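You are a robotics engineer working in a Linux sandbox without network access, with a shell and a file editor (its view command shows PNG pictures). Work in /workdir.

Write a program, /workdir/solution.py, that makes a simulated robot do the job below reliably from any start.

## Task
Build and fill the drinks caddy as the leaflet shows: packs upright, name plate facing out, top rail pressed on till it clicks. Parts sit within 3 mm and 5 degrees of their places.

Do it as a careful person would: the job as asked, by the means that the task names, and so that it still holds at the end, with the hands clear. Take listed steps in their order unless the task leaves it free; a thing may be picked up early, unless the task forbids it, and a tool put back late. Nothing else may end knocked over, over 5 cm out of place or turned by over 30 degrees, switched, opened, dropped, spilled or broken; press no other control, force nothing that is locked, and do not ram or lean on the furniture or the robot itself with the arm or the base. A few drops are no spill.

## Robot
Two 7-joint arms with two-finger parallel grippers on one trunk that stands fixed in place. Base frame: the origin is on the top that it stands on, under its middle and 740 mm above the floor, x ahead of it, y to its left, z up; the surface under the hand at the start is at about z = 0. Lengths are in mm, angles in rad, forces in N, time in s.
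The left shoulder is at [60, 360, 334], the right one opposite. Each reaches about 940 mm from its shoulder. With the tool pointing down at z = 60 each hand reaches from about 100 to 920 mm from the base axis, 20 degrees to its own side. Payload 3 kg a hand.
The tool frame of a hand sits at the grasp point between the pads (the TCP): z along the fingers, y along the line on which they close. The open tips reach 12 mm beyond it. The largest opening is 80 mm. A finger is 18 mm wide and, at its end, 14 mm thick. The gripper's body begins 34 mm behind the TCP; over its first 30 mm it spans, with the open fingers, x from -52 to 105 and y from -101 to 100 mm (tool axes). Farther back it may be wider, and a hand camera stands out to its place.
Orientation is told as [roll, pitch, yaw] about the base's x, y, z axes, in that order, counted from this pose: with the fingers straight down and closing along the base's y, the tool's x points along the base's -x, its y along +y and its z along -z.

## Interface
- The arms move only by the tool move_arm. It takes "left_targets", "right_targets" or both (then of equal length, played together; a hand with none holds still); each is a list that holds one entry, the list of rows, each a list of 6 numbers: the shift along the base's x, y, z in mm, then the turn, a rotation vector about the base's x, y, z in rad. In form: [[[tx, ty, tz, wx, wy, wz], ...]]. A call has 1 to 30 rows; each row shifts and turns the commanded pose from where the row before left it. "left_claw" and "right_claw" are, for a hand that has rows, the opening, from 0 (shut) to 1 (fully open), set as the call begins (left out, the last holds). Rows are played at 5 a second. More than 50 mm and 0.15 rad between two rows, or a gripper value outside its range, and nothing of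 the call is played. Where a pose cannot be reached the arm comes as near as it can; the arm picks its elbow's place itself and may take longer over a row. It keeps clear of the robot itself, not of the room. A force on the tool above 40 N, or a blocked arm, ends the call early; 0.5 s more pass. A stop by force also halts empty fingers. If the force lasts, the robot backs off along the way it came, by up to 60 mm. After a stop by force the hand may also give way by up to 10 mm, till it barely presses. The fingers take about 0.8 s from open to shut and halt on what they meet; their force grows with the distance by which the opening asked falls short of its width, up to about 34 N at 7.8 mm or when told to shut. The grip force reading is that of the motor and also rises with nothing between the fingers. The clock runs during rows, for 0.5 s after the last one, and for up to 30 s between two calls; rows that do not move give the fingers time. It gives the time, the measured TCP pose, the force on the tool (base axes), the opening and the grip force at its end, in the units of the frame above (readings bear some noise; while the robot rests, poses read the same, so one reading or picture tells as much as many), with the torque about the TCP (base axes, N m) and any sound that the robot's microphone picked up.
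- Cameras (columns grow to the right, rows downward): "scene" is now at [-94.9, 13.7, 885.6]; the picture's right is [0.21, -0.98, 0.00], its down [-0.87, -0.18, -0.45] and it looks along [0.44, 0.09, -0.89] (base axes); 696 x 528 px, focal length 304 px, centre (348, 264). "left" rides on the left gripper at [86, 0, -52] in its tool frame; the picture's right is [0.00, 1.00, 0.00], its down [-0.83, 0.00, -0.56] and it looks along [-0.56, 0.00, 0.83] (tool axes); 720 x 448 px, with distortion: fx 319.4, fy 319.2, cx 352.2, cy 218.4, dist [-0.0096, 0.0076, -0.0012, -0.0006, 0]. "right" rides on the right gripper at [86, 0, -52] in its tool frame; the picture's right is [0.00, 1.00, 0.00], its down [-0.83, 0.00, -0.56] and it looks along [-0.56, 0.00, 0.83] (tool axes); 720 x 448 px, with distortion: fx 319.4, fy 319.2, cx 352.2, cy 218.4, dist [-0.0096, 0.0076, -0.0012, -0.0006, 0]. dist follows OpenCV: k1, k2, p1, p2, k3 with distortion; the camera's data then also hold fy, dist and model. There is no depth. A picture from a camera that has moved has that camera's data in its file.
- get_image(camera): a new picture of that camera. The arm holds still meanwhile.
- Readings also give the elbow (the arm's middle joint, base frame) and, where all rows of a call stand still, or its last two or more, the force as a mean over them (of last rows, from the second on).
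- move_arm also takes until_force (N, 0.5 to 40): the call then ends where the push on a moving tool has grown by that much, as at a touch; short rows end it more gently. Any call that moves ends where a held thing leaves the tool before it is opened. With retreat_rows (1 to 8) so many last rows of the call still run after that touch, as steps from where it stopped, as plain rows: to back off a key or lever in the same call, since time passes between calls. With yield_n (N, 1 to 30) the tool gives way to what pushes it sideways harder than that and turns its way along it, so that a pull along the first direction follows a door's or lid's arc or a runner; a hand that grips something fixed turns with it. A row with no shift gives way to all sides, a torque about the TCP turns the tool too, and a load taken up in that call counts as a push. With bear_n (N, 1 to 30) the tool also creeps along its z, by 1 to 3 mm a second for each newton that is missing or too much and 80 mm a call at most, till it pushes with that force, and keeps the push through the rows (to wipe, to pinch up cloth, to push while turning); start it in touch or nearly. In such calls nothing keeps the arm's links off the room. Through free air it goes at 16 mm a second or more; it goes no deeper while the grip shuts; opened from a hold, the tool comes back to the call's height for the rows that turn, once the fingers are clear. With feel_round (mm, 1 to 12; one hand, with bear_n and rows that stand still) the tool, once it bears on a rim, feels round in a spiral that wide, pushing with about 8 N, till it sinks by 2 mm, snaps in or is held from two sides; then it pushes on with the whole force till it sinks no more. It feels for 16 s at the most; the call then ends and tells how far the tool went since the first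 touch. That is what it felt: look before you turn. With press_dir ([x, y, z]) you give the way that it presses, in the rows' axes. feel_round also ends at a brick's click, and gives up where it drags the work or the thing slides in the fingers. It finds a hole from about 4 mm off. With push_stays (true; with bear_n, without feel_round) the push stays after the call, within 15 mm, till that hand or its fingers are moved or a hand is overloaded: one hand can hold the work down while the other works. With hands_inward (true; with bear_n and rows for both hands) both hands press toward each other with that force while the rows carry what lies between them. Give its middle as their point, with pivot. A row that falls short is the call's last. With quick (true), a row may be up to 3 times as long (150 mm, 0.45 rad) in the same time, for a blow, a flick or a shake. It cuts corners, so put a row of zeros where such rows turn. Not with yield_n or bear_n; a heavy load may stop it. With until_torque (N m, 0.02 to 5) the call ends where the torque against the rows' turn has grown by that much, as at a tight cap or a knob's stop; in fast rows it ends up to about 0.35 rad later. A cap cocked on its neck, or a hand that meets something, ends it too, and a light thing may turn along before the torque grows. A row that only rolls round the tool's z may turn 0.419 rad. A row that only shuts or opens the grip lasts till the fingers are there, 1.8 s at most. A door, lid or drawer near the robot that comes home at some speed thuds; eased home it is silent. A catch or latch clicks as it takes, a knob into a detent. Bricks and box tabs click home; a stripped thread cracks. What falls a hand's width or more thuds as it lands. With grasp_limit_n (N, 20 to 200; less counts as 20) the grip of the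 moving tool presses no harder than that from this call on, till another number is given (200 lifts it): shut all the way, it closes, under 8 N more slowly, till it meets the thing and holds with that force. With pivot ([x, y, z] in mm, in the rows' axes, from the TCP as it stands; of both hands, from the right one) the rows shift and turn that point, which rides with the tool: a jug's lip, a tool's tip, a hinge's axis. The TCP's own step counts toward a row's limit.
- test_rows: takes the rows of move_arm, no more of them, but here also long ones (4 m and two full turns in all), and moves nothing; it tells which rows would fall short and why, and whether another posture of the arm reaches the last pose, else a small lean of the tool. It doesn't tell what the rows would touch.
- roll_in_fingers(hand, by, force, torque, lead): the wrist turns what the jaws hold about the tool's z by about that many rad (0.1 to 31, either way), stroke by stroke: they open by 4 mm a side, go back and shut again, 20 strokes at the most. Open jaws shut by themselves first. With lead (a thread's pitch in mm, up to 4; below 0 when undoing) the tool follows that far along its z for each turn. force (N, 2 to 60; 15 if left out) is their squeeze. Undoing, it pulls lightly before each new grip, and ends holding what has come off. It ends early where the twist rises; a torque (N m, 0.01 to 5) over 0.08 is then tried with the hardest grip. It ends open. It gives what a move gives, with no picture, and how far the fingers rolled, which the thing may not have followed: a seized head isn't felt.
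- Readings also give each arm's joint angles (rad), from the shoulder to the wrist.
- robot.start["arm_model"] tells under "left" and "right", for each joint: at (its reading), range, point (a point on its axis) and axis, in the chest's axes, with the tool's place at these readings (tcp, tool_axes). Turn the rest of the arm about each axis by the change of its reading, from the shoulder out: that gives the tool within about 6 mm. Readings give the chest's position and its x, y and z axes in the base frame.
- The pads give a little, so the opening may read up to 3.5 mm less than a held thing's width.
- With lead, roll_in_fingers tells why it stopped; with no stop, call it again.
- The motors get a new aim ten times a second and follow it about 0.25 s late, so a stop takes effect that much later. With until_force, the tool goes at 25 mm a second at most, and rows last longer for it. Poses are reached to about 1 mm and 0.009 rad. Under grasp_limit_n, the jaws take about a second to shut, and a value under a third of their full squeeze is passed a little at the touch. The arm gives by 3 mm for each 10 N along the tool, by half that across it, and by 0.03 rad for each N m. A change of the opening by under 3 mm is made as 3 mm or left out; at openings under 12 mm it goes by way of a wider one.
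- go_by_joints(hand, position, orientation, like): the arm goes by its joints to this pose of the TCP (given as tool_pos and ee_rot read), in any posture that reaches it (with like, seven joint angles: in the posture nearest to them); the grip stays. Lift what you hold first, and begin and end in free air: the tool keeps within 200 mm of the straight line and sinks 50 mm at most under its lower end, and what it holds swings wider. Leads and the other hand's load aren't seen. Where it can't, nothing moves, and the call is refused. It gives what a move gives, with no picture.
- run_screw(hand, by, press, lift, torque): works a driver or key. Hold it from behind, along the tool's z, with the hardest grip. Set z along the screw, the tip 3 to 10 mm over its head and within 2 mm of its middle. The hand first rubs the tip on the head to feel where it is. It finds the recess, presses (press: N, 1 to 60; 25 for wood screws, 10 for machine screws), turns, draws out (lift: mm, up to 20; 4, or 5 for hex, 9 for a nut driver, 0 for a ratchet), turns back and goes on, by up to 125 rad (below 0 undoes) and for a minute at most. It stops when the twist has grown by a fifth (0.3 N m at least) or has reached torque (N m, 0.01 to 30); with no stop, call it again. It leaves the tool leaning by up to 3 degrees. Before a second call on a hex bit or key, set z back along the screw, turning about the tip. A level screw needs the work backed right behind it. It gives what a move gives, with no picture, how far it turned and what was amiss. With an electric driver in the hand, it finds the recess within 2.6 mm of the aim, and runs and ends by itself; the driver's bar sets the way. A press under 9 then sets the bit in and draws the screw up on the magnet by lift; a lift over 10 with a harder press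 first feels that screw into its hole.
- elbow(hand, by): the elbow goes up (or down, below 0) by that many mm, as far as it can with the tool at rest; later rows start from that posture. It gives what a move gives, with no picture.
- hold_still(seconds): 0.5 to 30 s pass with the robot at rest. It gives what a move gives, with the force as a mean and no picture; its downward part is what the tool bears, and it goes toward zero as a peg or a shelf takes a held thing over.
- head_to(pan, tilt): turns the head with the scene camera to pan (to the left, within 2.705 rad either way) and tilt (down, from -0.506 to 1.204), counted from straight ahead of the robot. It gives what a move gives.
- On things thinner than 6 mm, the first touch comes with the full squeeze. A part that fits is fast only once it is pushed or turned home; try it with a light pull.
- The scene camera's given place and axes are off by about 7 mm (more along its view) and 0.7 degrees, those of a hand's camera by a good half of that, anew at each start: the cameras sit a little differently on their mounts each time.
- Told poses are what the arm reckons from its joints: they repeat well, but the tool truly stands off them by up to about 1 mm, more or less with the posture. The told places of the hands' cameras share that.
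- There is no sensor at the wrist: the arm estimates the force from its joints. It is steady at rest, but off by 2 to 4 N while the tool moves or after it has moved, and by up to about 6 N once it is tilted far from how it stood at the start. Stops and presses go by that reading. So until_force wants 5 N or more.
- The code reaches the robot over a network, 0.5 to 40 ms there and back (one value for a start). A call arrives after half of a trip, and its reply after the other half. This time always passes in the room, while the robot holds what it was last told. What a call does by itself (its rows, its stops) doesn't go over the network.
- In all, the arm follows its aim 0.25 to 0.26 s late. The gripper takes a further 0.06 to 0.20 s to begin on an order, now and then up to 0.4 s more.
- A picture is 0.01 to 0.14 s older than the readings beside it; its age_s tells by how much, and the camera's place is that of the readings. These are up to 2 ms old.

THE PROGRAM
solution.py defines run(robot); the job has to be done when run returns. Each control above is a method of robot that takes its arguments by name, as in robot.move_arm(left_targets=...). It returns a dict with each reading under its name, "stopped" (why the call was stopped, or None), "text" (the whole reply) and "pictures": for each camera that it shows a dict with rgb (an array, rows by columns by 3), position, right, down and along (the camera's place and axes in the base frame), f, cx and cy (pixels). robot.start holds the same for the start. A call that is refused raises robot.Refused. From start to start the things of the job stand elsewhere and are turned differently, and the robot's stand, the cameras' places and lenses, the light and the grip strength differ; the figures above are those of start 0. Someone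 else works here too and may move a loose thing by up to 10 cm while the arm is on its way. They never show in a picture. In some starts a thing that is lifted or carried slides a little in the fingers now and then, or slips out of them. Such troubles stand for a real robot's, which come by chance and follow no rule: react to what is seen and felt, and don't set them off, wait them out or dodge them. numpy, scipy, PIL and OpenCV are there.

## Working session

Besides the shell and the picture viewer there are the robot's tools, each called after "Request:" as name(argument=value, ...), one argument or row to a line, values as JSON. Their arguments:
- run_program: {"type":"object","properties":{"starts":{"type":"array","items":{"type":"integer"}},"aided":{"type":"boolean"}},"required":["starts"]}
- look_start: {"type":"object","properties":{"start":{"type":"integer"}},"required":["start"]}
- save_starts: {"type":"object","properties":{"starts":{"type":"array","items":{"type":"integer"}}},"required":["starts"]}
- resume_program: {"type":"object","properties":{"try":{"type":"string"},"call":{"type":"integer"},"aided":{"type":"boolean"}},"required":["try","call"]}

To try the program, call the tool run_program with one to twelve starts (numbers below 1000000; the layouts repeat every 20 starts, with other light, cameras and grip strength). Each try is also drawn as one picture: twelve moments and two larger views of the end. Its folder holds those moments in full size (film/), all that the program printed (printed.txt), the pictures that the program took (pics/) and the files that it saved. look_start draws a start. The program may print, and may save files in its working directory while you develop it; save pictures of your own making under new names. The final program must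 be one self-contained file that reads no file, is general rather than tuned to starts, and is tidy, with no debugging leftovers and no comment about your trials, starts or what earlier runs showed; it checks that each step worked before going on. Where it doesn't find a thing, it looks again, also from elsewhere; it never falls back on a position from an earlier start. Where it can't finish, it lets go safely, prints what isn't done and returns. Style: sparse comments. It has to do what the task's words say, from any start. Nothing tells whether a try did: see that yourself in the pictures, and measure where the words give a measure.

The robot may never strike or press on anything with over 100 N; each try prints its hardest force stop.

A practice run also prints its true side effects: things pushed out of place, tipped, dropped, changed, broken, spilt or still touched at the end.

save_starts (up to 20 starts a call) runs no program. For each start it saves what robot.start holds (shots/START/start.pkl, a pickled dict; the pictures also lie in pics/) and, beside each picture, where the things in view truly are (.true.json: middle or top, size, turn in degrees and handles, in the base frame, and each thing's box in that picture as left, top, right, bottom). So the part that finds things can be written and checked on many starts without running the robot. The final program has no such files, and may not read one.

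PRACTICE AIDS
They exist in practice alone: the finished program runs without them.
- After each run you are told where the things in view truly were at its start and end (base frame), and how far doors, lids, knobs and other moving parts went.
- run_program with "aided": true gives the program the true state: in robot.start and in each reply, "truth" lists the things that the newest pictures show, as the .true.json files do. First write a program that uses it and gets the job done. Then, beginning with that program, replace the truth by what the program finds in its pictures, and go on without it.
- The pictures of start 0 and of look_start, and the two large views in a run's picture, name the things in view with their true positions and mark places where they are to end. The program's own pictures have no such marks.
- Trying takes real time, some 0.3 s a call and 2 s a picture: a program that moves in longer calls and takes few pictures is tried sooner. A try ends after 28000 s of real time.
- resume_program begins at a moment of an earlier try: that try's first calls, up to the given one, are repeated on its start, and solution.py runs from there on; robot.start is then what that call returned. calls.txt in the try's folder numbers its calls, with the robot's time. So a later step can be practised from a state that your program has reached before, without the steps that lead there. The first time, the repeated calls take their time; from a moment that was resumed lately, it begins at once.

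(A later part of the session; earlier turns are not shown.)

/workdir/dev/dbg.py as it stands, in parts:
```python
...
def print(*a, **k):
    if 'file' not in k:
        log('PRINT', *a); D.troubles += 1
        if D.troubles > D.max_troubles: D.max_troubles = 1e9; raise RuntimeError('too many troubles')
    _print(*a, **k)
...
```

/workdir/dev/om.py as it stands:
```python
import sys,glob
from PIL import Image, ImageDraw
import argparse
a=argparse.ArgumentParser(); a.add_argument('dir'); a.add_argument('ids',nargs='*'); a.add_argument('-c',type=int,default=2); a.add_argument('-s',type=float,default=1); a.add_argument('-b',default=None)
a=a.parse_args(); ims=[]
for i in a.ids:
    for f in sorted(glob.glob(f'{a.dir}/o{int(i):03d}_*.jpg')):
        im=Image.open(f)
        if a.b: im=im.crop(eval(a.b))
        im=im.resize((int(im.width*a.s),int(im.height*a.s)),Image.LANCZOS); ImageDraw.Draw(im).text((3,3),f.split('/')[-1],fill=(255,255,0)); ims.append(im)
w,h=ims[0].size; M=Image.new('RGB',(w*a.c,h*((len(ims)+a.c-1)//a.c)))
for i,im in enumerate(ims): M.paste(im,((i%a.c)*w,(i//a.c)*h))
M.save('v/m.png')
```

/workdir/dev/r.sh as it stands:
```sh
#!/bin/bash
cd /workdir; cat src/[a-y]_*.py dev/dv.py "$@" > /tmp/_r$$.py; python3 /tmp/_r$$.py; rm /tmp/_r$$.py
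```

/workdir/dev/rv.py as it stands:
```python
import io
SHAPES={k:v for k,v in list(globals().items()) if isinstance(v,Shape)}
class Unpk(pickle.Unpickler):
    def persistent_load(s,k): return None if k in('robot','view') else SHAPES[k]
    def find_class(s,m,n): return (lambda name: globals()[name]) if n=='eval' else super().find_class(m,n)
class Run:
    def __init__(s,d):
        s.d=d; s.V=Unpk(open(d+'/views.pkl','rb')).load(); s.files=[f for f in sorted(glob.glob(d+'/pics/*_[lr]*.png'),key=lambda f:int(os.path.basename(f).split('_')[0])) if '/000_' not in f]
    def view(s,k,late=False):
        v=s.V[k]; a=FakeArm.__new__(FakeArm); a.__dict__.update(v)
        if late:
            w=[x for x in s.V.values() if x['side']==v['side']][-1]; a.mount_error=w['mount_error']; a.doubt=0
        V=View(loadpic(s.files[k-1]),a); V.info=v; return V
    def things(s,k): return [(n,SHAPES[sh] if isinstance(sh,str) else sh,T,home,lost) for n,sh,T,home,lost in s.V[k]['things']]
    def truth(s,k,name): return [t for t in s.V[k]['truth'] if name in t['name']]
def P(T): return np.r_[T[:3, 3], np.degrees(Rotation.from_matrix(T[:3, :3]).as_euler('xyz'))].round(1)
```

Request:
run_program(
  starts=[24,31,30],
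  aided=true,
)

```text
start 24: the program ran to its end; ended at 229 s after 111 calls; force stops 0; side effects: caddy plate is still touched; picture: runs/012_start24/film.png
truly, at the start (base frame, mm): caddy base middle [329.0, 180.0, 9.0], turned 130.0 degrees; long side middle [238.0, 485.0, 37.0], turned -90.0 degrees; long side middle [303.0, 485.0, 37.0], turned -90.0 degrees; thick middle wall middle [373.0, 485.0, 44.0], turned -90.0 degrees; dark divider middle [226.0, -55.0, 33.0], turned 0.0 degrees; dark divider middle [226.0, -195.0, 33.0], turned 0.0 degrees; dark divider middle [272.0, -55.0, 33.0], turned 0.0 degrees; dark divider middle [272.0, -195.0, 33.0], turned 0.0 degrees; dark divider middle [318.0, -55.0, 33.0], turned 0.0 degrees; name plate middle [318.0, -195.0, 27.0], turned -90.0 degrees; orange drink pack middle [461.0, -77.0, 51.0], turned 174.0 degrees; cocoa drink pack middle [365.0, -158.0, 51.0], turned 149.0 degrees; lemon drink pack middle [437.0, -237.0, 51.0], turned -135.0 degrees; mint drink pack middle [380.0, -17.0, 51.0], turned -90.0 degrees; berry drink pack middle [380.0, -233.0, 51.0], turned -90.0 degrees; coffee drink pack middle [427.0, -146.0, 51.0], turned 2.0 degrees
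truly, at the end (base frame, mm): caddy base middle [329.0, 180.0, 9.0], turned 130.0 degrees; long side middle [238.0, 485.0, 37.0], turned -90.0 degrees; long side middle [303.0, 485.0, 37.0], turned -90.0 degrees; thick middle wall middle [373.0, 485.0, 44.0], turned -90.0 degrees; dark divider middle [227.0, -55.0, 33.0], turned 0.0 degrees; dark divider middle [227.0, -195.0, 33.0], turned 0.0 degrees; dark divider middle [273.0, -55.0, 33.0], turned 0.0 degrees; dark divider middle [273.0, -195.0, 33.0], turned 0.0 degrees; dark divider middle [319.0, -55.0, 33.0], turned 0.0 degrees; name plate middle [389.0, 203.0, 98.0], turned 131.0 degrees; orange drink pack middle [462.0, -77.0, 51.0], turned 174.0 degrees; cocoa drink pack middle [561.0, -259.0, 41.0], turned -180.0 degrees; lemon drink pack middle [438.0, -237.0, 51.0], turned -135.0 degrees; mint drink pack middle [379.0, 53.0, 41.0], turned -48.0 degrees; berry drink pack middle [381.0, -233.0, 51.0], turned -90.0 degrees; chai drink pack middle [380.0, -88.0, 51.0], turned -91.0 degrees
name plate: it slipped out of the fingers
name plate: something is in its way
name plate: something is in its way
name plate: something is in its way
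name plate: something is in its way
    ~~~~^^^^^^^^^^^^
  File "solution.py", line 1553, in run
    job.work()
    ~~~~~~~~^^
  File "solution.py", line 1411, in work
    self.install(thing, task[2])
    ~~~~~~~~~~~~^^^^^^^^^^^^^^^^
  File "solution.py", line 1424, in install
    print("%s: %s" % (thing.name, trouble))
    ~~~~~^^^^^^^^^^^^^^^^^^^^^^^^^^^^^^^^^^
  File "solution.py", line 1574, in print
    if D.troubles > D.max_troubles: D.max_troubles = 1e9; raise RuntimeError('too many troubles')
                                                          ^^^^^^^^^^^^^^^^^^^^^^^^^^^^^^^^^^^^^^^
RuntimeError: too many troubles

start 31: the program ran to its end; ended at 467 s after 251 calls; force stops 0; side effects: caddy spine is still touched; picture: runs/012_start31/film.png
truly, at the start (base frame, mm): caddy base middle [318.0, 184.0, 9.0], turned -96.0 degrees; long side middle [238.0, 485.0, 37.0], turned -90.0 degrees; long side middle [303.0, 485.0, 37.0], turned -90.0 degrees; thick middle wall middle [373.0, 485.0, 44.0], turned -90.0 degrees; dark divider middle [223.0, -56.0, 33.0], turned -1.0 degrees; dark divider middle [222.0, -196.0, 33.0], turned -1.0 degrees; dark divider middle [269.0, -57.0, 33.0], turned -1.0 degrees; dark divider middle [268.0, -197.0, 33.0], turned -1.0 degrees; dark divider middle [315.0, -57.0, 33.0], turned -1.0 degrees; name plate middle [314.0, -197.0, 27.0], turned -91.0 degrees; orange drink pack middle [460.0, -49.0, 51.0], turned 81.0 degrees; cocoa drink pack middle [376.0, -164.0, 51.0], turned -91.0 degrees; lemon drink pack middle [459.0, -260.0, 51.0], turned -177.0 degrees; mint drink pack middle [378.0, -20.0, 51.0], turned -91.0 degrees; berry drink pack middle [392.0, -242.0, 51.0], turned 100.0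 degrees; coffee drink pack middle [442.0, -164.0, 51.0], turned -91.0 degrees
truly, at the end (base frame, mm): caddy base middle [316.0, 182.0, 9.0], turned -96.0 degrees; long side middle [357.0, 178.0, 37.0], turned 84.0 degrees; long side middle [275.0, 187.0, 37.0], turned 84.0 degrees; thick middle wall middle [318.0, 185.0, 111.0], turned 85.0 degrees; dark divider middle [223.0, -56.0, 33.0], turned -1.0 degrees; dark divider middle [221.0, -196.0, 33.0], turned -1.0 degrees; dark divider middle [268.0, -57.0, 33.0], turned -1.0 degrees; dark divider middle [267.0, -197.0, 33.0], turned -1.0 degrees; dark divider middle [315.0, -57.0, 33.0], turned -1.0 degrees; name plate middle [255.0, 188.0, 27.0], turned -96.0 degrees; orange drink pack middle [460.0, -49.0, 51.0], turned 80.0 degrees; cocoa drink pack middle [375.0, -164.0, 51.0], turned -91.0 degrees; lemon drink pack middle [458.0, -260.0, 51.0], turned -177.0 degrees; mint drink pack middle [377.0, -20.0, 51.0], turned -91.0 degrees; berry drink pack middle [557.0, -208.0, 41.0], turned 0.0 degrees; coffee drink pack middle [441.0, -165.0, 51.0], turned -91.0 degrees
middle wall: it stopped 13 mm above its place
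middle wall: it stopped 13 mm above its place
middle wall: the base has been moved
middle wall: it stopped 14 mm above its place
middle wall: it stopped 14 mm above its place
    ~~~~^^^^^^^^^^^^
  File "solution.py", line 1553, in run
    job.work()
    ~~~~~~~~^^
  File "solution.py", line 1411, in work
    self.install(thing, task[2])
    ~~~~~~~~~~~~^^^^^^^^^^^^^^^^
  File "solution.py", line 1424, in install
    print("%s: %s" % (thing.name, trouble))
    ~~~~~^^^^^^^^^^^^^^^^^^^^^^^^^^^^^^^^^^
  File "solution.py", line 1574, in print
    if D.troubles > D.max_troubles: D.max_troubles = 1e9; raise RuntimeError('too many troubles')
                                                          ^^^^^^^^^^^^^^^^^^^^^^^^^^^^^^^^^^^^^^^
RuntimeError: too many troubles

start 30: the program ran to its end; ended at 415 s after 214 calls; force stops 0; side effects: caddy cross1 is still touched; picture: runs/012_start30/film.png
truly, at the start (base frame, mm): caddy base middle [300.0, 208.0, 9.0], turned -177.0 degrees; long side middle [238.0, 485.0, 37.0], turned -90.0 degrees; long side middle [303.0, 485.0, 37.0], turned -90.0 degrees; thick middle wall middle [373.0, 485.0, 44.0], turned -90.0 degrees; dark divider middle [226.0, -55.0, 33.0], turned 0.0 degrees; dark divider middle [226.0, -195.0, 33.0], turned 0.0 degrees; dark divider middle [272.0, -55.0, 33.0], turned 0.0 degrees; dark divider middle [272.0, -195.0, 33.0], turned 0.0 degrees; dark divider middle [318.0, -55.0, 33.0], turned 0.0 degrees; name plate middle [318.0, -195.0, 27.0], turned -90.0 degrees; orange drink pack middle [446.0, -89.0, 51.0], turned -90.0 degrees; cocoa drink pack middle [380.0, -161.0, 51.0], turned -90.0 degrees; lemon drink pack middle [446.0, -233.0, 51.0], turned -90.0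 degrees; mint drink pack middle [379.0, -4.0, 51.0], turned -27.0 degrees; berry drink pack middle [380.0, -233.0, 51.0], turned -90.0 degrees; coffee drink pack middle [446.0, -161.0, 51.0], turned -90.0 degrees
truly, at the end (base frame, mm): caddy base middle [299.0, 208.0, 9.0], turned -177.0 degrees; long side middle [301.0, 168.0, 37.0], turned -177.0 degrees; long side middle [296.0, 250.0, 37.0], turned -176.0 degrees; thick middle wall middle [299.0, 209.0, 44.0], turned -176.0 degrees; dark divider middle [299.0, 209.0, 41.0], turned 3.0 degrees; dark divider middle [352.0, 213.0, 111.0], turned -176.0 degrees; dark divider middle [271.0, -55.0, 33.0], turned 0.0 degrees; dark divider middle [187.0, 202.0, 41.0], turned -176.0 degrees; dark divider middle [317.0, -55.0, 33.0], turned 0.0 degrees; name plate middle [295.0, 269.0, 27.0], turned -177.0 degrees; orange drink pack middle [445.0, -89.0, 51.0], turned -90.0 degrees; cocoa drink pack middle [461.0, -314.0, 41.0], turned -180.0 degrees; lemon drink pack middle [444.0, -233.0, 51.0], turned -90.0 degrees; mint drink pack middle [378.0, -4.0, 51.0], turned -28.0 degrees; berry drink pack middle [378.0, -233.0, 51.0], turned -90.0 degrees; coffee drink pack middle [445.0, -161.0, 51.0], turned -90.0 degrees
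divider: it stopped 21 mm above its place
divider: it stopped 16 mm above its place
divider: it stopped 22 mm above its place
divider: it stopped 23 mm above its place
divider: it stopped 23 mm above its place
    ~~~~^^^^^^^^^^^^
  File "solution.py", line 1553, in run
    job.work()
    ~~~~~~~~^^
  File "solution.py", line 1411, in work
    self.install(thing, task[2])
    ~~~~~~~~~~~~^^^^^^^^^^^^^^^^
  File "solution.py", line 1424, in install
    print("%s: %s" % (thing.name, trouble))
    ~~~~~^^^^^^^^^^^^^^^^^^^^^^^^^^^^^^^^^^
  File "solution.py", line 1574, in print
    if D.troubles > D.max_troubles: D.max_troubles = 1e9; raise RuntimeError('too many troubles')
                                                          ^^^^^^^^^^^^^^^^^^^^^^^^^^^^^^^^^^^^^^^
RuntimeError: too many troubles
```

```bash
cd /workdir; grep -v " lag " runs/012_start24/log.txt | sed -n '48,140p' | cut -c1-250
```

```text
[46 107s r168]     move_arm r 30 {'right_claw': 1.0} p [298.2, -203.8, 160.4] F [0.5, 1.2, -0.3] w 80.1 gf 0.0  
[47 108s r169]     move_arm r 1 {'right_claw': 1.0} p [298.4, -203.6, 160.6] F [0.6, 1.2, -0.4] w 80.1 gf 0.0  
[48 108s r170] spot name plate pic 22 True sup 0.73 [ 318.9 -193.6   10.1   -0.    -0.    89.9] moved [ 0.24  0.2  -0.74  0.01 -0.12  0.  ] truth name plate [318.0, -195.0, 27.0] d=[0.9 1.4 0.1] yaw -90.0 tilt 0
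[48 108s r172] TAKE coffee right [ 427.5 -145.    10.1   -0.1   -0.1    1.8] grasp [  0.    0.   74.  180.   11.5  -0. ] goal [ 462.5 -314.     0.     0.     0.     0. ]
[49 115s r179]     move_arm r 23 {'right_claw': 0.47} p [428.1, -143.9, 124.2] F [0.0, -1.4, 0.4] w 37.4 gf 0.2  
[50 115s r180] spot coffee pic 23 True sup 0.86 [ 426.7 -144.8   10.     0.    -0.     2.2] moved [-0.83  0.19 -0.12  0.16  0.05  0.4 ] truth coffee drink pack [427.0, -146.0, 51.0] d=[-0.3  1.1  0. ] yaw 2.0 tilt 0
[51 117s r182]     move_arm r 5 {'until_force': 10} p [427.5, -143.9, 84.0] F [-1.5, 0.8, 2.1] w 37.4 gf 0.2  
[52 118s r184]     move_arm r 1 {'right_claw': 0.0} p [427.3, -143.9, 83.8] F [-1.6, 0.9, 2.4] w 25.2 gf 33.0  
[53 120s r187]     move_arm r 4 {} p [427.5, -143.7, 124.4] F [-1.0, -0.7, 0.8] w 0.0 gf 25.8 STOP in row 4 (right hand): the held thing left the tool 
[53 120s r187] PRINT name plate: it slipped out of the fingers
[54 123s r191]     move_arm r 14 {'right_claw': 1.0} p [427.8, -228.1, 195.7] F [-0.5, 0.2, 0.5] w 79.8 gf 0.1  
[56 128s r198]     move_arm r 15 {'right_claw': 1.0} p [364.2, -144.0, 203.3] F [0.3, -0.1, 3.4] w 79.8 gf 0.1  
[58 134s r205]     move_arm r 26 {'right_claw': 1.0} p [344.1, -145.1, 195.9] F [-1.6, 0.3, 0.8] w 79.8 gf 0.0  
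[60 137s r210]     move_arm r 14 {'right_claw': 1.0} p [425.7, -133.5, 212.7] F [-2.5, 0.9, -0.8] w 79.8 gf 0.1  
[62 145s r222]     move_arm r 17 {'right_claw': 1.0} p [299.2, -203.3, 160.5] F [0.4, 0.6, 1.0] w 79.8 gf 0.0  
[63 145s r224] spot name plate pic 28 True sup 0.71 [ 319.2 -193.9   10.1    0.    -0.   -90. ] moved [ 0.37 -0.24 -0.02 -0.   -0.    0.11] truth name plate [318.0, -195.0, 27.0] d=[1.2 1.1 0.1] yaw -90.0 tilt 0
[63 145s r226] TAKE coffee right [ 428.3 -142.7    9.7   -0.1    0.     2.2] grasp [  0.    0.   74.  180.   11.5  -0. ] goal [ 462.5 -314.     0.     0.     0.     0. ]
[64 152s r233]     move_arm r 23 {'right_claw': 0.47} p [428.2, -141.1, 123.7] F [-1.4, -1.2, 0.9] w 37.8 gf 0.1  
[65 152s r234] spot coffee pic 29 True sup 0.84 [ 427.  -142.8   10.     0.    -0.     2.1] moved [-1.23 -0.09  0.29  0.08 -0.03 -0.03] truth coffee drink pack [428.0, -144.0, 51.0] d=[-1.   1.2  0. ] yaw 2.0 tilt 0
[66 155s r237]     move_arm r 5 {'until_force': 10} p [427.6, -141.7, 84.1] F [-0.4, -0.1, 1.8] w 37.8 gf 0.1  
[67 156s r240]     move_arm r 1 {'right_claw': 0.0} p [427.6, -141.8, 84.0] F [-0.4, 0.0, 1.8] w 25.2 gf 33.2  
[68 157s r244]     move_arm r 4 {} p [426.9, -142.0, 124.3] F [-1.4, -0.1, -0.2] w 25.2 gf 33.0  
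[68 157s r244] taken True
[69 160s r251]     move_arm r 11 {} p [463.4, -313.4, 98.5] F [0.1, 0.1, 1.8] w 25.2 gf 32.8  
[70 160s r253] grasp coffee pic 30 True sup 0.69 change in tool [-0.51  0.5  -0.22 -0.03  0.32  0.16] at [ 463.3 -312.7   24.8   -0.1   -0.2    0.1] truth coffee drink pack [463.0, -314.0, 66.0] d=[ 0.1  1.3 -0.2] yaw 0.0 tilt 1
[71 163s r260]     move_arm r 11 {'until_force': 7} p [464.9, -312.8, 74.1] F [-0.6, -0.6, 1.4] w 25.2 gf 32.7 STOP in row 11 (right hand): touch 
[71 163s r260] let go coffee on base [-466.9  213.3    0.     0.1   -0.4 -129.6]
[72 164s r261]     move_arm r 1 {'right_claw': 0.57} p [465.1, -312.8, 74.0] F [-0.7, -1.0, 1.2] w 46.2 gf 0.1  
[73 165s r264]     move_arm r 4 {} p [464.5, -313.0, 113.7] F [-0.7, -0.5, -0.3] w 46.2 gf 0.1  
[74 165s r265] spot coffee pic 31 True sup 0.79 [ 464.7 -312.7    0.    -0.    -0.1    0.4] moved [ 0.84  1.51  0.02 -0.   -0.07  0.35] truth coffee drink pack [465.0, -314.0, 41.0] d=[-0.4  1.3  0. ] yaw 0.0 tilt 0
[74 165s r266] TAKE cocoa right [ 365.6 -156.9   10.4   -0.     0.1  149.3] grasp [  0.    0.   74.  180.  -11.5  -0. ] goal [ 562.5 -259.     0.     0.     0.   180. ]
[75 173s r275]     move_arm r 30 {'right_claw': 0.47} p [368.5, -161.0, 126.7] F [0.8, -1.1, 2.5] w 38.1 gf 0.0  
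[76 174s r277]     move_arm r 3 {'right_claw': 0.47} p [364.6, -157.3, 124.6] F [-0.3, -0.4, 0.0] w 38.1 gf 0.1  
[77 174s r279] spot cocoa pic 32 True sup 0.79 [ 366.  -157.1   10.    -0.     0.   149.2] moved [ 0.36 -0.22 -0.48  0.03  0.12 -0.08] truth cocoa drink pack [365.0, -158.0, 51.0] d=[ 1.   0.9 -0. ] yaw 149.0 tilt 0
[78 176s r282]     move_arm r 5 {'until_force': 10} p [364.7, -157.7, 83.9] F [-1.1, -0.1, 3.1] w 38.1 gf 0.0  
[79 177s r284]     move_arm r 1 {'right_claw': 0.0} p [364.7, -157.7, 84.0] F [-1.1, -0.2, 3.2] w 25.2 gf 33.0  
[80 178s r288]     move_arm r 4 {} p [365.3, -157.9, 124.0] F [0.4, 1.2, -2.0] w 25.2 gf 33.0  
[80 178s r288] taken True
[81 182s r297]     move_arm r 14 {} p [561.9, -260.6, 99.0] F [-0.3, 0.3, 0.0] w 25.2 gf 32.9  
[82 182s r298] grasp cocoa pic 33 True sup 0.63 change in tool [-0.87 -0.17  0.01 -0.01  0.12 -0.04] at [ 563.7 -259.3   24.9    0.     0.3  179.6] truth cocoa drink pack [563.0, -260.0, 66.0] d=[ 0.5  0.7 -0.1] yaw 180.0 tilt 0
[83 185s r303]     move_arm r 10 {'until_force': 7} p [560.3, -259.5, 74.2] F [-0.7, -1.0, 2.2] w 25.2 gf 33.0 STOP in row 9 (right hand): touch 
[83 185s r303] let go cocoa on base [-487.2  102.    -0.2   -0.1    0.3   50.4]
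[84 186s r305]     move_arm r 1 {'right_claw': 0.57} p [560.3, -259.5, 74.1] F [-0.8, -1.1, 1.8] w 46.2 gf 0.1  
[85 187s r306]     move_arm r 4 {} p [560.4, -260.0, 114.0] F [-0.3, -1.0, -0.2] w 46.2 gf 0.1  
[86 187s r307] spot cocoa pic 34 True sup 0.86 [ 562.6 -258.5   -0.3    0.    -0.  -179.8] moved [ 0.17  0.1  -0.28 -0.01  0.02  0.25] truth cocoa drink pack [561.0, -259.0, 41.0] d=[ 1.6  0.5 -0.3] yaw -180.0 tilt 0
[86 187s r307] TAKE name plate right [ 319.2 -193.9   10.1    0.    -0.   -90. ] grasp [-20.    0.   27.  180.  -11.5  -0. ] goal [376.3 220.2   9.9   0.1   0.  129.7]
[87 191s r313]     move_arm r 17 {'right_claw': 0.2} p [319.9, -174.2, 77.3] F [-1.2, 0.2, 2.2] w 16.1 gf 0.2  
[88 191s r314] spot name plate pic 35 True sup 0.83 [ 318.7 -193.3   10.1    0.    -0.   -89.9] moved [-0.55  0.56  0.03 -0.    0.01  0.03] truth name plate [318.0, -195.0, 27.0] d=[0.7 1.7 0.1] yaw -90.0 tilt 0
[89 193s r317]     move_arm r 5 {'until_force': 10} p [319.6, -173.3, 37.4] F [-0.7, -0.8, 2.3] w 16.1 gf 0.2  
[90 194s r320]     move_arm r 1 {'right_claw': 0.0} p [319.5, -173.3, 37.4] F [-0.7, -0.7, 1.8] w 3.5 gf 33.0  
[91 196s r324]     move_arm r 4 {} p [319.8, -173.5, 76.7] F [-0.8, -0.6, 0.5] w 3.5 gf 33.1  
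[91 196s r324] taken True
[92 201s r337]     move_arm r 24 {} p [388.7, 204.7, 147.2] F [0.7, -1.8, 0.4] w 3.5 gf 33.2  
[93 201s r338] grasp name plate pic 36 True sup 0.66 change in tool [-0.76  1.3   3.16  0.01  6.51  0.61] at [377.  222.6 117.    0.2  -6.6 129. ] truth name plate [388.0, 205.0, 105.0] d=[-9.7 16.1 28.9] yaw 130.0 tilt 62
[93 201s r338] spot base pic 36 True sup 0.70 [329.5 181.2  -0.    0.    0.  129.6] moved [ 0.09  0.06 -0.06  0.06 -0.07 -0.14] truth caddy base [329.0, 180.0, 9.0] d=[ 0.5  1.2 -0. ] yaw 130.0 tilt 0
[94 204s r345]     move_arm r 20 {'until_force': 10} p [387.5, 204.8, 100.0] F [-1.5, 0.0, 1.7] w 3.5 gf 33.0 STOP in row 12 (right hand): touch 
[95 206s r349]     move_arm r 4 {} p [387.0, 205.0, 139.9] F [-1.7, -0.9, -0.1] w 3.5 gf 32.9  
[95 206s r349] PRINT name plate: something is in its way
[96 207s r351]     move_arm r 3 {} p [384.9, 206.6, 151.9] F [-0.7, 0.1, 1.0] w 3.5 gf 33.1  
[97 207s r353] grasp name plate pic 37 True sup 0.53 change in tool [-0.03  0.02 -0.02 -0.08  0.01  0.65] at [375.5 221.4 119.5   0.2   0.1 129.1] truth name plate [388.0, 203.0, 110.0] d=[-12.4  18.4  26.5] yaw 130.0 tilt 69
[97 207s r353] spot base pic 37 True sup 0.72 [330.1 180.7  -0.3   0.    0.  129.6] moved [ 0.63 -0.56 -0.24  0.    0.   -0.04] truth caddy base [329.0, 180.0, 9.0] d=[ 1.1  0.7 -0.3] yaw 130.0 tilt 0
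[98 210s r358]     move_arm r 21 {'until_force': 10} p [384.8, 206.1, 107.7] F [-0.2, -0.7, 2.0] w 3.5 gf 32.4 STOP in row 11 (right hand): touch 
[99 211s r361]     move_arm r 4 {} p [384.8, 206.6, 148.0] F [-1.4, 0.7, -0.6] w 3.5 gf 32.9  
[99 211s r361] PRINT name plate: something is in its way
[100 212s r363]     move_arm r 3 {} p [386.0, 206.2, 152.8] F [-1.6, -1.0, 0.6] w 3.5 gf 33.0  
[101 212s r365] grasp name plate pic 38 True sup 0.62 change in tool [-0.01 -0.52  0.   -0.06 -0.02  0.45] at [375.8 220.6 120.4  -0.1  -0.2 129.4] truth name plate [389.0, 203.0, 111.0] d=[-13.2  17.5  26.4] yaw 131.0 tilt 68
[101 212s r365] spot base pic 38 True sup 0.71 [329.6 181.1  -0.    0.    0.  129.6] moved [-0.48  0.46  0.27  0.    0.    0.04] truth caddy base [329.0, 180.0, 9.0] d=[ 0.6  1.1 -0. ] yaw 130.0 tilt 0
[102 216s r371]     move_arm r 21 {'until_force': 10} p [386.0, 206.1, 100.0] F [-0.1, 1.7, 2.5] w 3.5 gf 33.1 STOP in row 13 (right hand): touch 
[103 217s r374]     move_arm r 4 {} p [385.9, 205.8, 139.8] F [-1.0, -1.1, -0.1] w 3.5 gf 33.5  
[103 217s r374] PRINT name plate: something is in its way
[104 218s r377]     move_arm r 3 {} p [386.0, 206.8, 152.7] F [-1.1, -0.3, -1.1] w 3.5 gf 32.7  
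[105 218s r378] grasp name plate pic 39 True sup 0.65 change in tool [-0.06 -0.09 -0.19 -0.01 -0.21  0.2 ] at [376.  220.9 120.1   0.1   0.5 129.3] truth name plate [389.0, 203.0, 110.0] d=[-13.1  18.   27.1] yaw 131.0 tilt 69
[105 218s r378] spot base pic 39 True sup 0.74 [330.1 180.7  -0.1   0.    0.  129.7] moved [ 0.41 -0.4  -0.09  0.    0.    0.06] truth caddy base [329.0, 180.0, 9.0] d=[ 1.1  0.7 -0.1] yaw 130.0 tilt 0
[106 222s r386]     move_arm r 21 {'until_force': 10} p [386.0, 207.0, 100.0] F [-0.9, -0.2, 2.5] w 3.5 gf 33.3 STOP in row 13 (right hand): touch 
[107 223s r388]     move_arm r 4 {} p [385.7, 206.9, 139.3] F [0.1, -0.7, 0.5] w 3.5 gf 32.9  
[107 223s r388] PRINT name plate: something is in its way
[108 224s r391]     move_arm r 3 {} p [385.8, 205.9, 151.8] F [-1.1, -0.7, 0.4] w 3.5 gf 32.9  
[109 224s r392] grasp name plate pic 40 True sup 0.58 change in tool [ 0.02 -0.18  0.06 -0.03  0.11  0.31] at [375.5 220.3 119.8  -0.2  -0.3 129.5] truth name plate [389.0, 203.0, 110.0] d=[-13.5  17.2  26.8] yaw 131.0 tilt 68
[109 224s r393] spot base pic 40 True sup 0.73 [330.1 180.8  -0.2   0.    0.  129.7] moved [ 0.08  0.08 -0.04  0.    0.    0.  ] truth caddy base [329.0, 180.0, 9.0] d=[ 1.1  0.8 -0.2] yaw 130.0 tilt 0
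[110 227s r399]     move_arm r 21 {'until_force': 10} p [386.3, 206.4, 99.8] F [-0.2, -0.7, 2.8] w 3.5 gf 32.6 STOP in row 13 (right hand): touch 
[111 229s r402]     move_arm r 4 {} p [386.1, 205.6, 139.9] F [-0.3, 0.0, 0.2] w 3.5 gf 32.7  
[111 229s r402] PRINT name plate: something is in its way
[111 229s r402] Traceback (most recent call last):
  File "solution.py", line 1422, in install
    return self.insert(grip.arm, home, attempt)
           ~~~~~~~~~~~^^^^^^^^^^^^^^^^^^^^^^^^^
  File "solution.py", line 1508, in insert
    self.aim(arm, home)
    ~~~~~~~~^^^^^^^^^^^
  File "solution.py", line 1449, in aim
    raise Trouble("something is in its way")
<run_path>.Trouble: something is in its way
```

View /workdir/runs/012_start24/film.png

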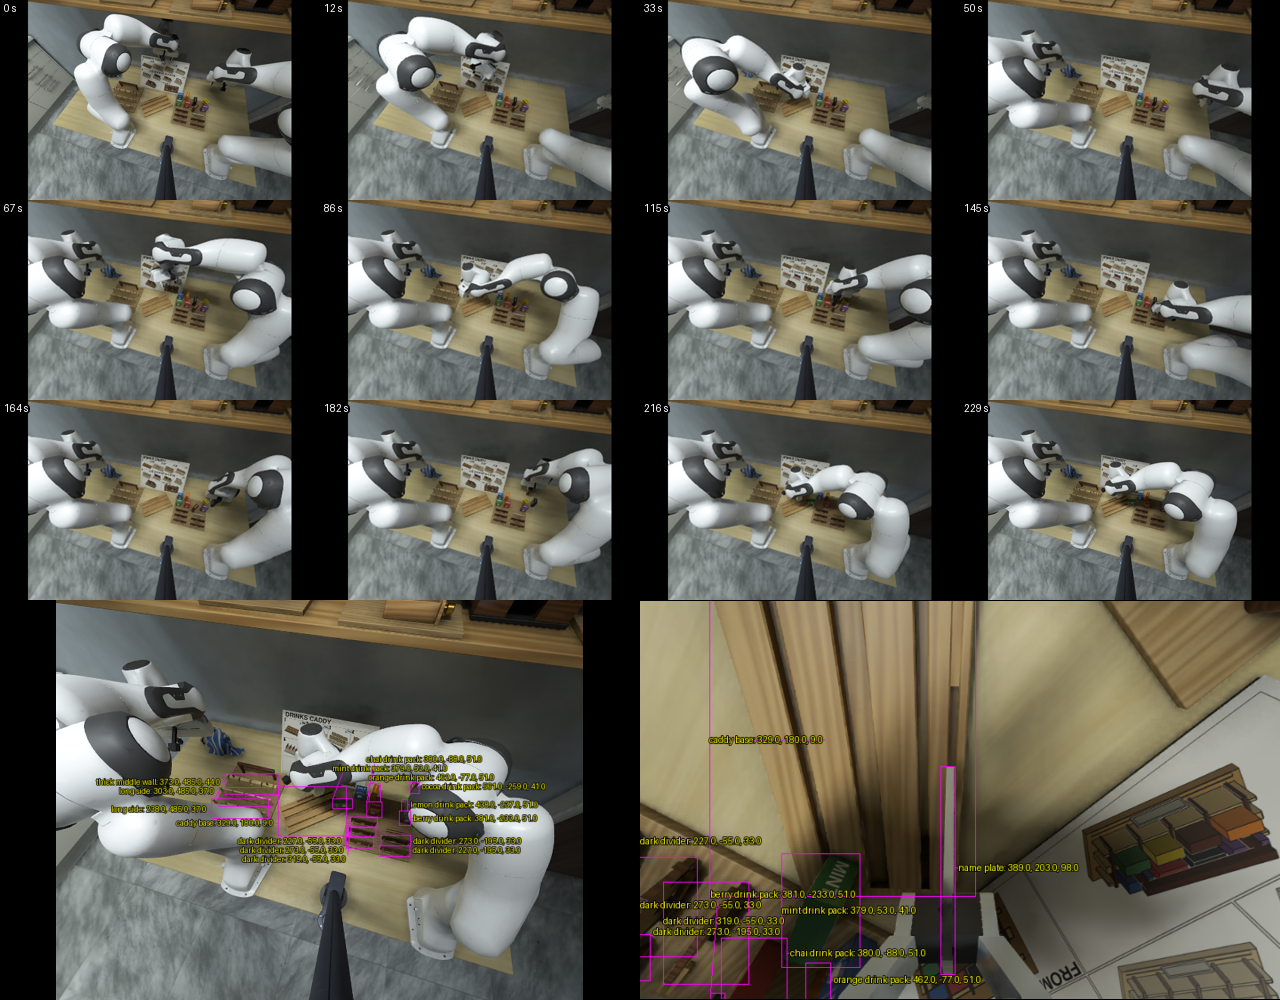

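```bash
cd /workdir && cat > /tmp/t.py <<'EOF'
R=Run('runs/012_start24')
for k in sorted(R.V):
    t=R.truth(k,'mint'); p=R.truth(k,'plate')
    print(k,R.V[k]['call'],[(x['centre'],x['yaw']) for x in t],[(x['centre'],x['yaw'],x['tilt']) for x in p])
EOF
dev/r.sh dev/rv.py /tmp/t.py | tail -28; grep -v " lag " runs/012_start31/log.txt | sed -n '/INSTALL middle/,$p' | cut -c1-230 | head -70
```

```text
13 29 [([380.0, -17.0, 51.0], -90.0)] [([318.0, -195.0, 27.0], -90.0, 0)]
14 31 [([380.0, -17.0, 51.0], -90.0)] [([318.0, -195.0, 27.0], -90.0, 0)]
15 33 [([380.0, -17.0, 51.0], -90.0)] [([318.0, -195.0, 27.0], -90.0, 0)]
16 35 [([380.0, -17.0, 51.0], -90.0)] [([318.0, -195.0, 27.0], -90.0, 0)]
17 37 [([380.0, -17.0, 51.0], -90.0)] [([318.0, -195.0, 27.0], -90.0, 0)]
18 39 [([380.0, -17.0, 51.0], -90.0)] [([318.0, -195.0, 27.0], -90.0, 0)]
19 41 [([380.0, -17.0, 51.0], -90.0)] [([318.0, -195.0, 27.0], -90.0, 0)]
20 43 [([380.0, -17.0, 51.0], -90.0)] [([318.0, -195.0, 27.0], -90.0, 0)]
21 45 [([380.0, -17.0, 51.0], -90.0)] [([318.0, -195.0, 27.0], -90.0, 0)]
22 48 [([380.0, -17.0, 51.0], -90.0)] [([318.0, -195.0, 27.0], -90.0, 0)]
23 50 [([380.0, -17.0, 51.0], -90.0)] [([318.0, -195.0, 27.0], -90.0, 0)]
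24 55 [([380.0, -17.0, 51.0], -90.0)] [([318.0, -195.0, 27.0], -90.0, 0)]
25 57 [([380.0, -17.0, 51.0], -90.0)] [([318.0, -195.0, 27.0], -90.0, 0)]
26 59 [([380.0, -17.0, 51.0], -90.0)] [([318.0, -195.0, 27.0], -90.0, 0)]
27 61 [([380.0, -17.0, 51.0], -90.0)] [([318.0, -195.0, 27.0], -90.0, 0)]
28 63 [([380.0, -17.0, 51.0], -90.0)] [([318.0, -195.0, 27.0], -90.0, 0)]
29 65 [([380.0, -17.0, 51.0], -90.0)] [([318.0, -195.0, 27.0], -90.0, 0)]
30 70 [([380.0, -17.0, 51.0], -90.0)] [([318.0, -195.0, 27.0], -90.0, 0)]
31 74 [([380.0, -17.0, 51.0], -90.0)] [([318.0, -195.0, 27.0], -90.0, 0)]
32 77 [([380.0, -17.0, 51.0], -90.0)] [([318.0, -195.0, 27.0], -90.0, 0)]
33 82 [([380.0, -17.0, 51.0], -90.0)] [([318.0, -195.0, 27.0], -90.0, 0)]
34 86 [([380.0, -17.0, 51.0], -90.0)] [([318.0, -195.0, 27.0], -90.0, 0)]
35 88 [([380.0, -17.0, 51.0], -90.0)] [([318.0, -195.0, 27.0], -90.0, 0)]
36 93 [([379.0, 53.0, 41.0], -36.0)] [([388.0, 205.0, 105.0], 130.0, 62)]
37 97 [([379.0, 53.0, 41.0], -49.0)] [([388.0, 203.0, 110.0], 130.0, 69)]
38 101 [([379.0, 53.0, 41.0], -48.0)] [([389.0, 203.0, 111.0], 131.0, 68)]
39 105 [([379.0, 53.0, 41.0], -49.0)] [([389.0, 203.0, 110.0], 131.0, 69)]
40 109 [([379.0, 53.0, 41.0], -49.0)] [([389.0, 203.0, 110.0], 131.0, 68)]
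[115 237s r456] === INSTALL middle wall
[115 237s r456] TAKE middle wall left [372.9 485.6  10.5  -0.1  -0.   90. ] grasp [104.    0.   44.  180.  -11.5 180. ] goal [316.  183.1   9.9   0.    0.  -96. ]
[116 244s r465]     move_arm l 30 {'left_claw': 0.35} p [372.6, 588.5, 124.5] F [1.7, -2.0, 0.9] w 27.8 gf 0.0  
[117 246s r466]     move_arm l 4 {'left_claw': 0.35} p [372.7, 588.0, 94.3] F [0.9, -0.8, 0.1] w 27.8 gf 0.0  
[118 246s r468] spot middle wall pic 38 True sup 0.74 [372.9 485.6  10.1  -0.    0.   90.1] moved [-0.01 -0.01 -0.41 -0.04  0.05  0.02] truth thick middle wall [373.0, 485.0, 44.0] d=[-0.1  0.6  0.1] yaw -90.0 tilt 0
[119 248s r471]     move_arm l 5 {'until_force': 10} p [372.9, 589.0, 53.2] F [-0.2, -0.7, 1.9] w 27.8 gf 0.1  
[120 249s r473]     move_arm l 1 {'left_claw': 0.0} p [372.9, 588.9, 53.2] F [-0.3, -0.9, 2.2] w 15.8 gf 38.9  
[121 250s r478]     move_arm l 4 {} p [372.8, 588.8, 93.3] F [0.8, 0.2, 0.2] w 15.8 gf 38.7  
[121 250s r478] taken True
[122 257s r500]     move_arm l 30 {} p [305.0, 79.4, 182.9] F [2.0, 0.2, 0.4] w 15.8 gf 39.3  
[123 257s r502] grasp middle wall pic 39 True sup 0.65 change in tool [ 0.43 -0.01 -0.24  0.02  0.43 -0.01] at [315.3 182.8 139.6  -0.1   0.3 -95.8] truth thick middle wall [316.0, 182.0, 173.0] d=[-0.7  0.6  0.6] yaw 84.0 tilt 0
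[123 257s r502] spot base pic 39 True sup 0.56 [319.3 182.6  -0.1   0.    0.  -95.2] moved [ 3.28 -0.53 -0.07  0.    0.    0.84] truth caddy base [316.0, 182.0, 9.0] d=[ 3.3  0.6 -0.1] yaw -96.0 tilt 0
[124 263s r518]     move_arm l 25 {'until_force': 10} p [309.7, 79.8, 70.4] F [-0.5, -1.0, 1.0] w 15.8 gf 39.0  
[125 263s r520] grasp middle wall pic 40 True sup 0.73 change in tool [ 0.3   0.07 -0.25  0.02  0.16  0.03] at [319.1 183.4  26.9  -0.1   0.3 -95.4] truth thick middle wall [319.0, 183.0, 60.0] d=[0.2 0.2 0.9] yaw 85.0 tilt 0
[125 263s r520] spot base pic 40 False sup 0.05 [319.3 182.6  -0.1   0.    0.  -95.2] moved [0. 0. 0. 0. 0. 0.] truth caddy base [316.0, 182.0, 9.0] d=[ 3.3  0.6 -0.1] yaw -96.0 tilt 0
[125 263s r520] align from [ 0.33  0.77 -4.01  2.2  -0.41  0.21]
[126 264s r524]     move_arm l 5 {} p [309.4, 80.7, 66.3] F [1.7, -0.5, 0.9] w 15.8 gf 39.4  
[127 266s r528]     move_arm l 5 {} p [310.4, 80.2, 66.3] F [1.9, -1.2, 0.9] w 15.8 gf 39.3  
[128 268s r532]     move_arm l 5 {} p [310.2, 81.0, 66.5] F [1.1, -1.2, 0.8] w 15.8 gf 38.7  
[129 269s r535]     move_arm l 5 {} p [309.8, 80.7, 66.3] F [1.9, -1.3, 2.1] w 15.8 gf 39.4  
[129 269s r535] align to [ 0.24 -0.11  0.07  0.1  -0.05 -0.04]
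[130 270s r539]     move_arm l 10 {'until_force': 7} p [309.6, 80.1, 62.0] F [1.4, -1.4, 1.1] w 15.8 gf 39.2 STOP in row 4 (left hand): touch 
[130 270s r539] crept to [-2.3 -0.5 22.9 -0.   2.4  0. ]
[130 270s r539] align from [ 1.24  0.42  4.37  0.1  -0.05 -0.04]
[131 272s r543]     move_arm l 5 {} p [311.0, 80.9, 66.6] F [0.7, -0.5, 1.5] w 15.8 gf 39.1  
[132 274s r547]     move_arm l 5 {} p [310.7, 81.0, 66.3] F [1.0, -0.2, -0.1] w 15.8 gf 38.7  
[133 275s r551]     move_arm l 5 {} p [310.8, 80.4, 66.5] F [0.6, -0.9, 1.8] w 15.8 gf 38.8  
[133 275s r551] align to [ 0.04  0.12 -0.13  0.    0.07  0.1 ]
[134 276s r556]     move_arm l 10 {'until_force': 7} p [310.9, 80.4, 62.0] F [1.3, -1.3, 1.6] w 15.8 gf 39.0 STOP in row 5 (left hand): touch 
[134 276s r556] crept to [-2.8  1.1 23.1  0.1  2.5 -0.1]
[134 276s r556] align from [-1.66  0.27  4.37  0.    0.07  0.1 ]
[135 278s r559]     move_arm l 5 {} p [308.8, 80.5, 66.5] F [0.3, -1.6, 0.8] w 15.8 gf 39.3  
[136 280s r562]     move_arm l 5 {} p [309.6, 80.3, 66.6] F [1.5, -0.9, 0.8] w 15.8 gf 39.0  
[137 281s r567]     move_arm l 5 {} p [308.7, 80.8, 66.2] F [0.2, 0.2, 2.0] w 15.8 gf 38.8  
[138 282s r571]     move_arm l 5 {} p [309.6, 80.7, 66.4] F [1.1, -2.8, 0.8] w 15.8 gf 39.1  
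[139 284s r574]     move_arm l 5 {} p [308.9, 79.8, 66.5] F [0.0, -0.6, 1.3] w 15.8 gf 39.2  
[139 284s r574] align to [ 0.34  0.87 -0.13 -0.2  -0.19  0.44]
[140 286s r578]     move_arm l 10 {'until_force': 7} p [309.0, 79.6, 62.0] F [0.7, -0.5, 3.4] w 15.8 gf 39.2 STOP in row 5 (left hand): touch 
[140 286s r578] crept to [-1.9 -0.5 23.5 -0.2  2.7 -0.3]
[140 286s r578] align from [ 2.63  0.85  4.37 -0.2  -0.19  0.32]
[141 287s r582]     move_arm l 5 {} p [311.7, 81.1, 66.4] F [0.6, -1.1, 0.0] w 15.8 gf 39.2  
[142 288s r585]     move_arm l 5 {} p [311.1, 79.9, 66.7] F [0.9, -0.4, 1.2] w 15.8 gf 39.0  
[143 290s r589]     move_arm l 5 {} p [311.8, 80.8, 65.8] F [1.1, -1.7, 0.7] w 15.8 gf 39.6  
[144 292s r592]     move_arm l 5 {} p [311.5, 80.6, 66.5] F [0.5, -1.7, -0.1] w 15.8 gf 39.4  
[144 292s r592] align to [ 0.13 -0.15 -0.13  0.11  0.01  0.15]
[145 293s r596]     move_arm l 10 {'until_force': 7} p [311.7, 80.5, 62.2] F [0.2, -0.8, 1.7] w 15.8 gf 39.4 STOP in row 5 (left hand): touch 
[145 293s r596] crept to [-2.9  1.9 23.1  0.   2.4 -0.1]
[145 293s r596] align from [-3.26  0.24  4.17  0.11  0.01  0.15]
[146 295s r600]     move_arm l 5 {} p [307.7, 80.7, 65.5] F [1.2, -1.5, 1.2] w 15.8 gf 39.2  
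[147 296s r603]     move_arm l 5 {} p [308.0, 80.6, 67.0] F [1.7, -1.7, 1.6] w 15.8 gf 39.5  
[147 296s r603] align to [ 0.45  0.14 -0.63 -0.05  0.13 -0.23]
[148 298s r607]     move_arm l 10 {'until_force': 7} p [308.0, 79.8, 62.0] F [1.6, -1.1, 1.5] w 15.8 gf 40.1 STOP in row 5 (left hand): touch 
[148 298s r607] crept to [-2.  -2.3 23.2  0.1  2.5  0.2]
[149 299s r612]     move_arm l 6 {} p [308.3, 81.1, 118.6] F [1.2, -2.6, -1.3] w 15.8 gf 39.4  
[149 299s r612] PRINT middle wall: it stopped 13 mm above its place
[150 301s r615]     move_arm l 4 {} p [310.3, 80.2, 183.7] F [1.3, -1.6, -0.4] w 15.8 gf 38.7  
[151 301s r617] grasp middle wall pic 41 True sup 0.66 change in tool [-0.11 -0.    0.1   0.02 -0.31  0.04] at [319.8 183.7 140.1   0.2  -0.1 -95.5] truth thick middle wall [320.0, 183.0, 173.0] d=[-0.3  0.7  1.1] yaw 85.0 tilt 1
[151 301s r617] spot base pic 41 True sup 0.55 [318.7 183.2   0.1   0.    0.  -94.8] moved [-0.55  0.63  0.24  0.    0.    0.35] truth caddy base [316.0, 182.0, 9.0] d=[2.7 1.2 0.1] yaw -96.0 tilt 0
[152 306s r628]     move_arm l 25 {'until_force': 10} p [310.2, 80.3, 70.6] F [1.1, -2.1, 0.0] w 15.8 gf 39.0  
[153 306s r629] grasp middle wall pic 42 True sup 0.77 change in tool [0.05 0.01 0.04 0.04 0.03 0.02] at [318.9 184.   27.3  -0.1   0.1 -94.9] truth thick middle wall [319.0, 183.0, 60.0] d=[-0.1  1.   1.3] yaw 85.0 tilt 1
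[153 306s r630] spot base pic 42 False sup 0.04 [318.7 183.2   0.1   0.    0.  -94.8] moved [0. 0. 0. 0. 0. 0.] truth caddy base [316.0, 182.0, 9.0] d=[2.7 1.2 0.1] yaw -96.0 tilt 0
[153 306s r630] align from [-0.08  0.67 -4.33  2.49 -0.31  0.12]
[154 308s r633]     move_arm l 5 {} p [310.3, 81.6, 67.1] F [0.6, -0.5, 2.1] w 15.8 gf 39.3  
[155 310s r636]     move_arm l 5 {} p [309.5, 80.6, 65.8] F [0.5, -0.4, -0.6] w 15.8 gf 38.7  
[156 311s r640]     move_arm l 5 {} p [310.8, 81.5, 66.3] F [0.7, -2.4, 0.5] w 15.8 gf 39.1  
[157 313s r643]     move_arm l 5 {} p [309.8, 80.4, 66.5] F [1.6, -0.8, 1.7] w 15.8 gf 39.0  
[158 314s r647]     move_arm l 5 {} p [309.8, 80.9, 65.5] F [1.3, -2.4, 2.7] w 15.8 gf 39.3  
[158 314s r647] align to [ 0.33  0.1   0.75 -0.    0.18  0.01]
[159 316s r650]     move_arm l 10 {'until_force': 7} p [310.2, 80.7, 61.8] F [1.7, -0.7, 3.1] w 15.8 gf 38.3 STOP in row 5 (left hand): touch 
[159 316s r650] crept to [-2.6  0.2 23.1  0.2  2.5 -0. ]
```

```bash
cd /workdir && grep "found\|mount" runs/012_start24/log.txt | cut -c1-150; sed -n '90,94p' runs/012_start24/calls.txt | cut -c1-1800; grep -A1 "^\[92 " runs/012_start24/log.txt
```

```text
[45 86s r150] found base [329.4 181.2   0.    0.1   0.  129.7]
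[45 86s r150] found long side [302.6 485.1  10.    0.    0.   90.1]
[45 86s r150] found long side [237.5 485.   10.    0.    0.   90.1]
[45 86s r150] found middle wall [372.7 485.1  10.1   0.    0.   90.1]
[45 86s r150] found top rail [442.7 485.2  10.6   0.3   0.3  90.1]
[45 86s r150] found leaflet [491.9 180.6   5.2 -30.   -0.1 -90. ]
[45 86s r150] found divider [226.5 -53.9  10.3   0.   -0.   90.1]
[45 86s r150] found divider [ 226.5 -193.9   10.4    0.     0.    89.9]
[45 86s r150] found divider [318.6 -54.1  10.7   0.    0.   90. ]
[45 86s r150] found divider [272.6 -54.   10.7   0.1   0.   90.1]
[45 86s r150] found divider [ 272.5 -193.8   10.6    0.1   -0.    89.9]
[45 86s r150] found berry [ 380.6 -231.7   10.3   -0.1    0.1   90.1]
[45 86s r150] found coffee [ 427.5 -145.    10.1   -0.1   -0.1    1.8]
[45 86s r150] found chai [380.9 -87.9  10.2  -0.2   0.1  90.1]
[45 86s r150] found malt [446.8 -15.8  10.2  -0.1   0.   90.1]
[45 86s r150] found orange [461.5 -75.7  10.2  -0.    0.1 173.9]
[45 86s r150] found cocoa [ 365.6 -156.9   10.4   -0.     0.1  149.3]
[45 86s r150] found lemon [ 437.6 -236.    10.3   -0.2    0.    45.2]
[45 86s r150] found mint [380.6 -15.8  10.4  -0.1  -0.   90.2]
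[45 86s r150] found name plate [ 318.6 -193.8   10.8    0.1    0.    89.9]
[45 86s r150] mount left [-2.77  0.83  0.02  0.24 -0.28  0.13]
[45 86s r150] mount right [ 1.88 -4.55 -4.31  0.05  0.03 -0.09]
90 194.5 s move_arm
91 195.9 s move_arm
92 201.4 s move_arm
93 201.4 s get_image
94 204.5 s move_arm
[92 201s r337]     move_arm r 24 {} p [388.7, 204.7, 147.2] F [0.7, -1.8, 0.4] w 3.5 gf 33.2  
[92 201s r337]       lag [ 0.21  0.32 -0.02  0.05  0.05 -0.01]
[93 201s r338] grasp name plate pic 36 True sup 0.66 change in tool [-0.76  1.3   3.16  0.01  6.51  0.61] at [377.  222.6 117.    0.2  -6.6 129. ] truth name plate [388.0, 205.0, 105.0] d=[-9.7 16.1 28.9] yaw 130.0 tilt 62
```

```bash
cd /workdir && python3 dev/om.py runs/012_start31 39 40 41 -c 2 2>&1 | tail -1; ls runs/012_start31 | head -50
```

```text
calls.txt
film
film.png
log.txt
o022_spot_nameplate.jpg
o023_spot_berry.jpg
o024_grasp_berry.jpg
o025_spot_berry.jpg
o026_spot_nameplate.jpg
o027_grasp_nameplate.jpg
o027_spot_base.jpg
o028_grasp_nameplate.jpg
o028_spot_base.jpg
o029_check_nameplate.jpg
o029_spot_base.jpg
o030_spot_longside.jpg
o031_grasp_longside.jpg
o031_spot_base.jpg
o032_grasp_longside.jpg
o032_spot_base.jpg
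o033_check_longside.jpg
o033_spot_base.jpg
o034_spot_longside.jpg
o035_grasp_longside.jpg
o035_spot_base.jpg
o036_grasp_longside.jpg
o036_spot_base.jpg
o037_check_longside.jpg
o037_spot_base.jpg
o038_spot_middlewall.jpg
o039_grasp_middlewall.jpg
o039_spot_base.jpg
o040_grasp_middlewall.jpg
o040_spot_base.jpg
o041_grasp_middlewall.jpg
o041_spot_base.jpg
o042_grasp_middlewall.jpg
o042_spot_base.jpg
o043_grasp_middlewall.jpg
o043_spot_base.jpg
o044_spot_base.jpg
o048_grasp_middlewall.jpg
o048_spot_base.jpg
o049_grasp_middlewall.jpg
o049_spot_base.jpg
o050_grasp_middlewall.jpg
o050_spot_base.jpg
o051_grasp_middlewall.jpg
o051_spot_base.jpg
o052_grasp_middlewall.jpg
```

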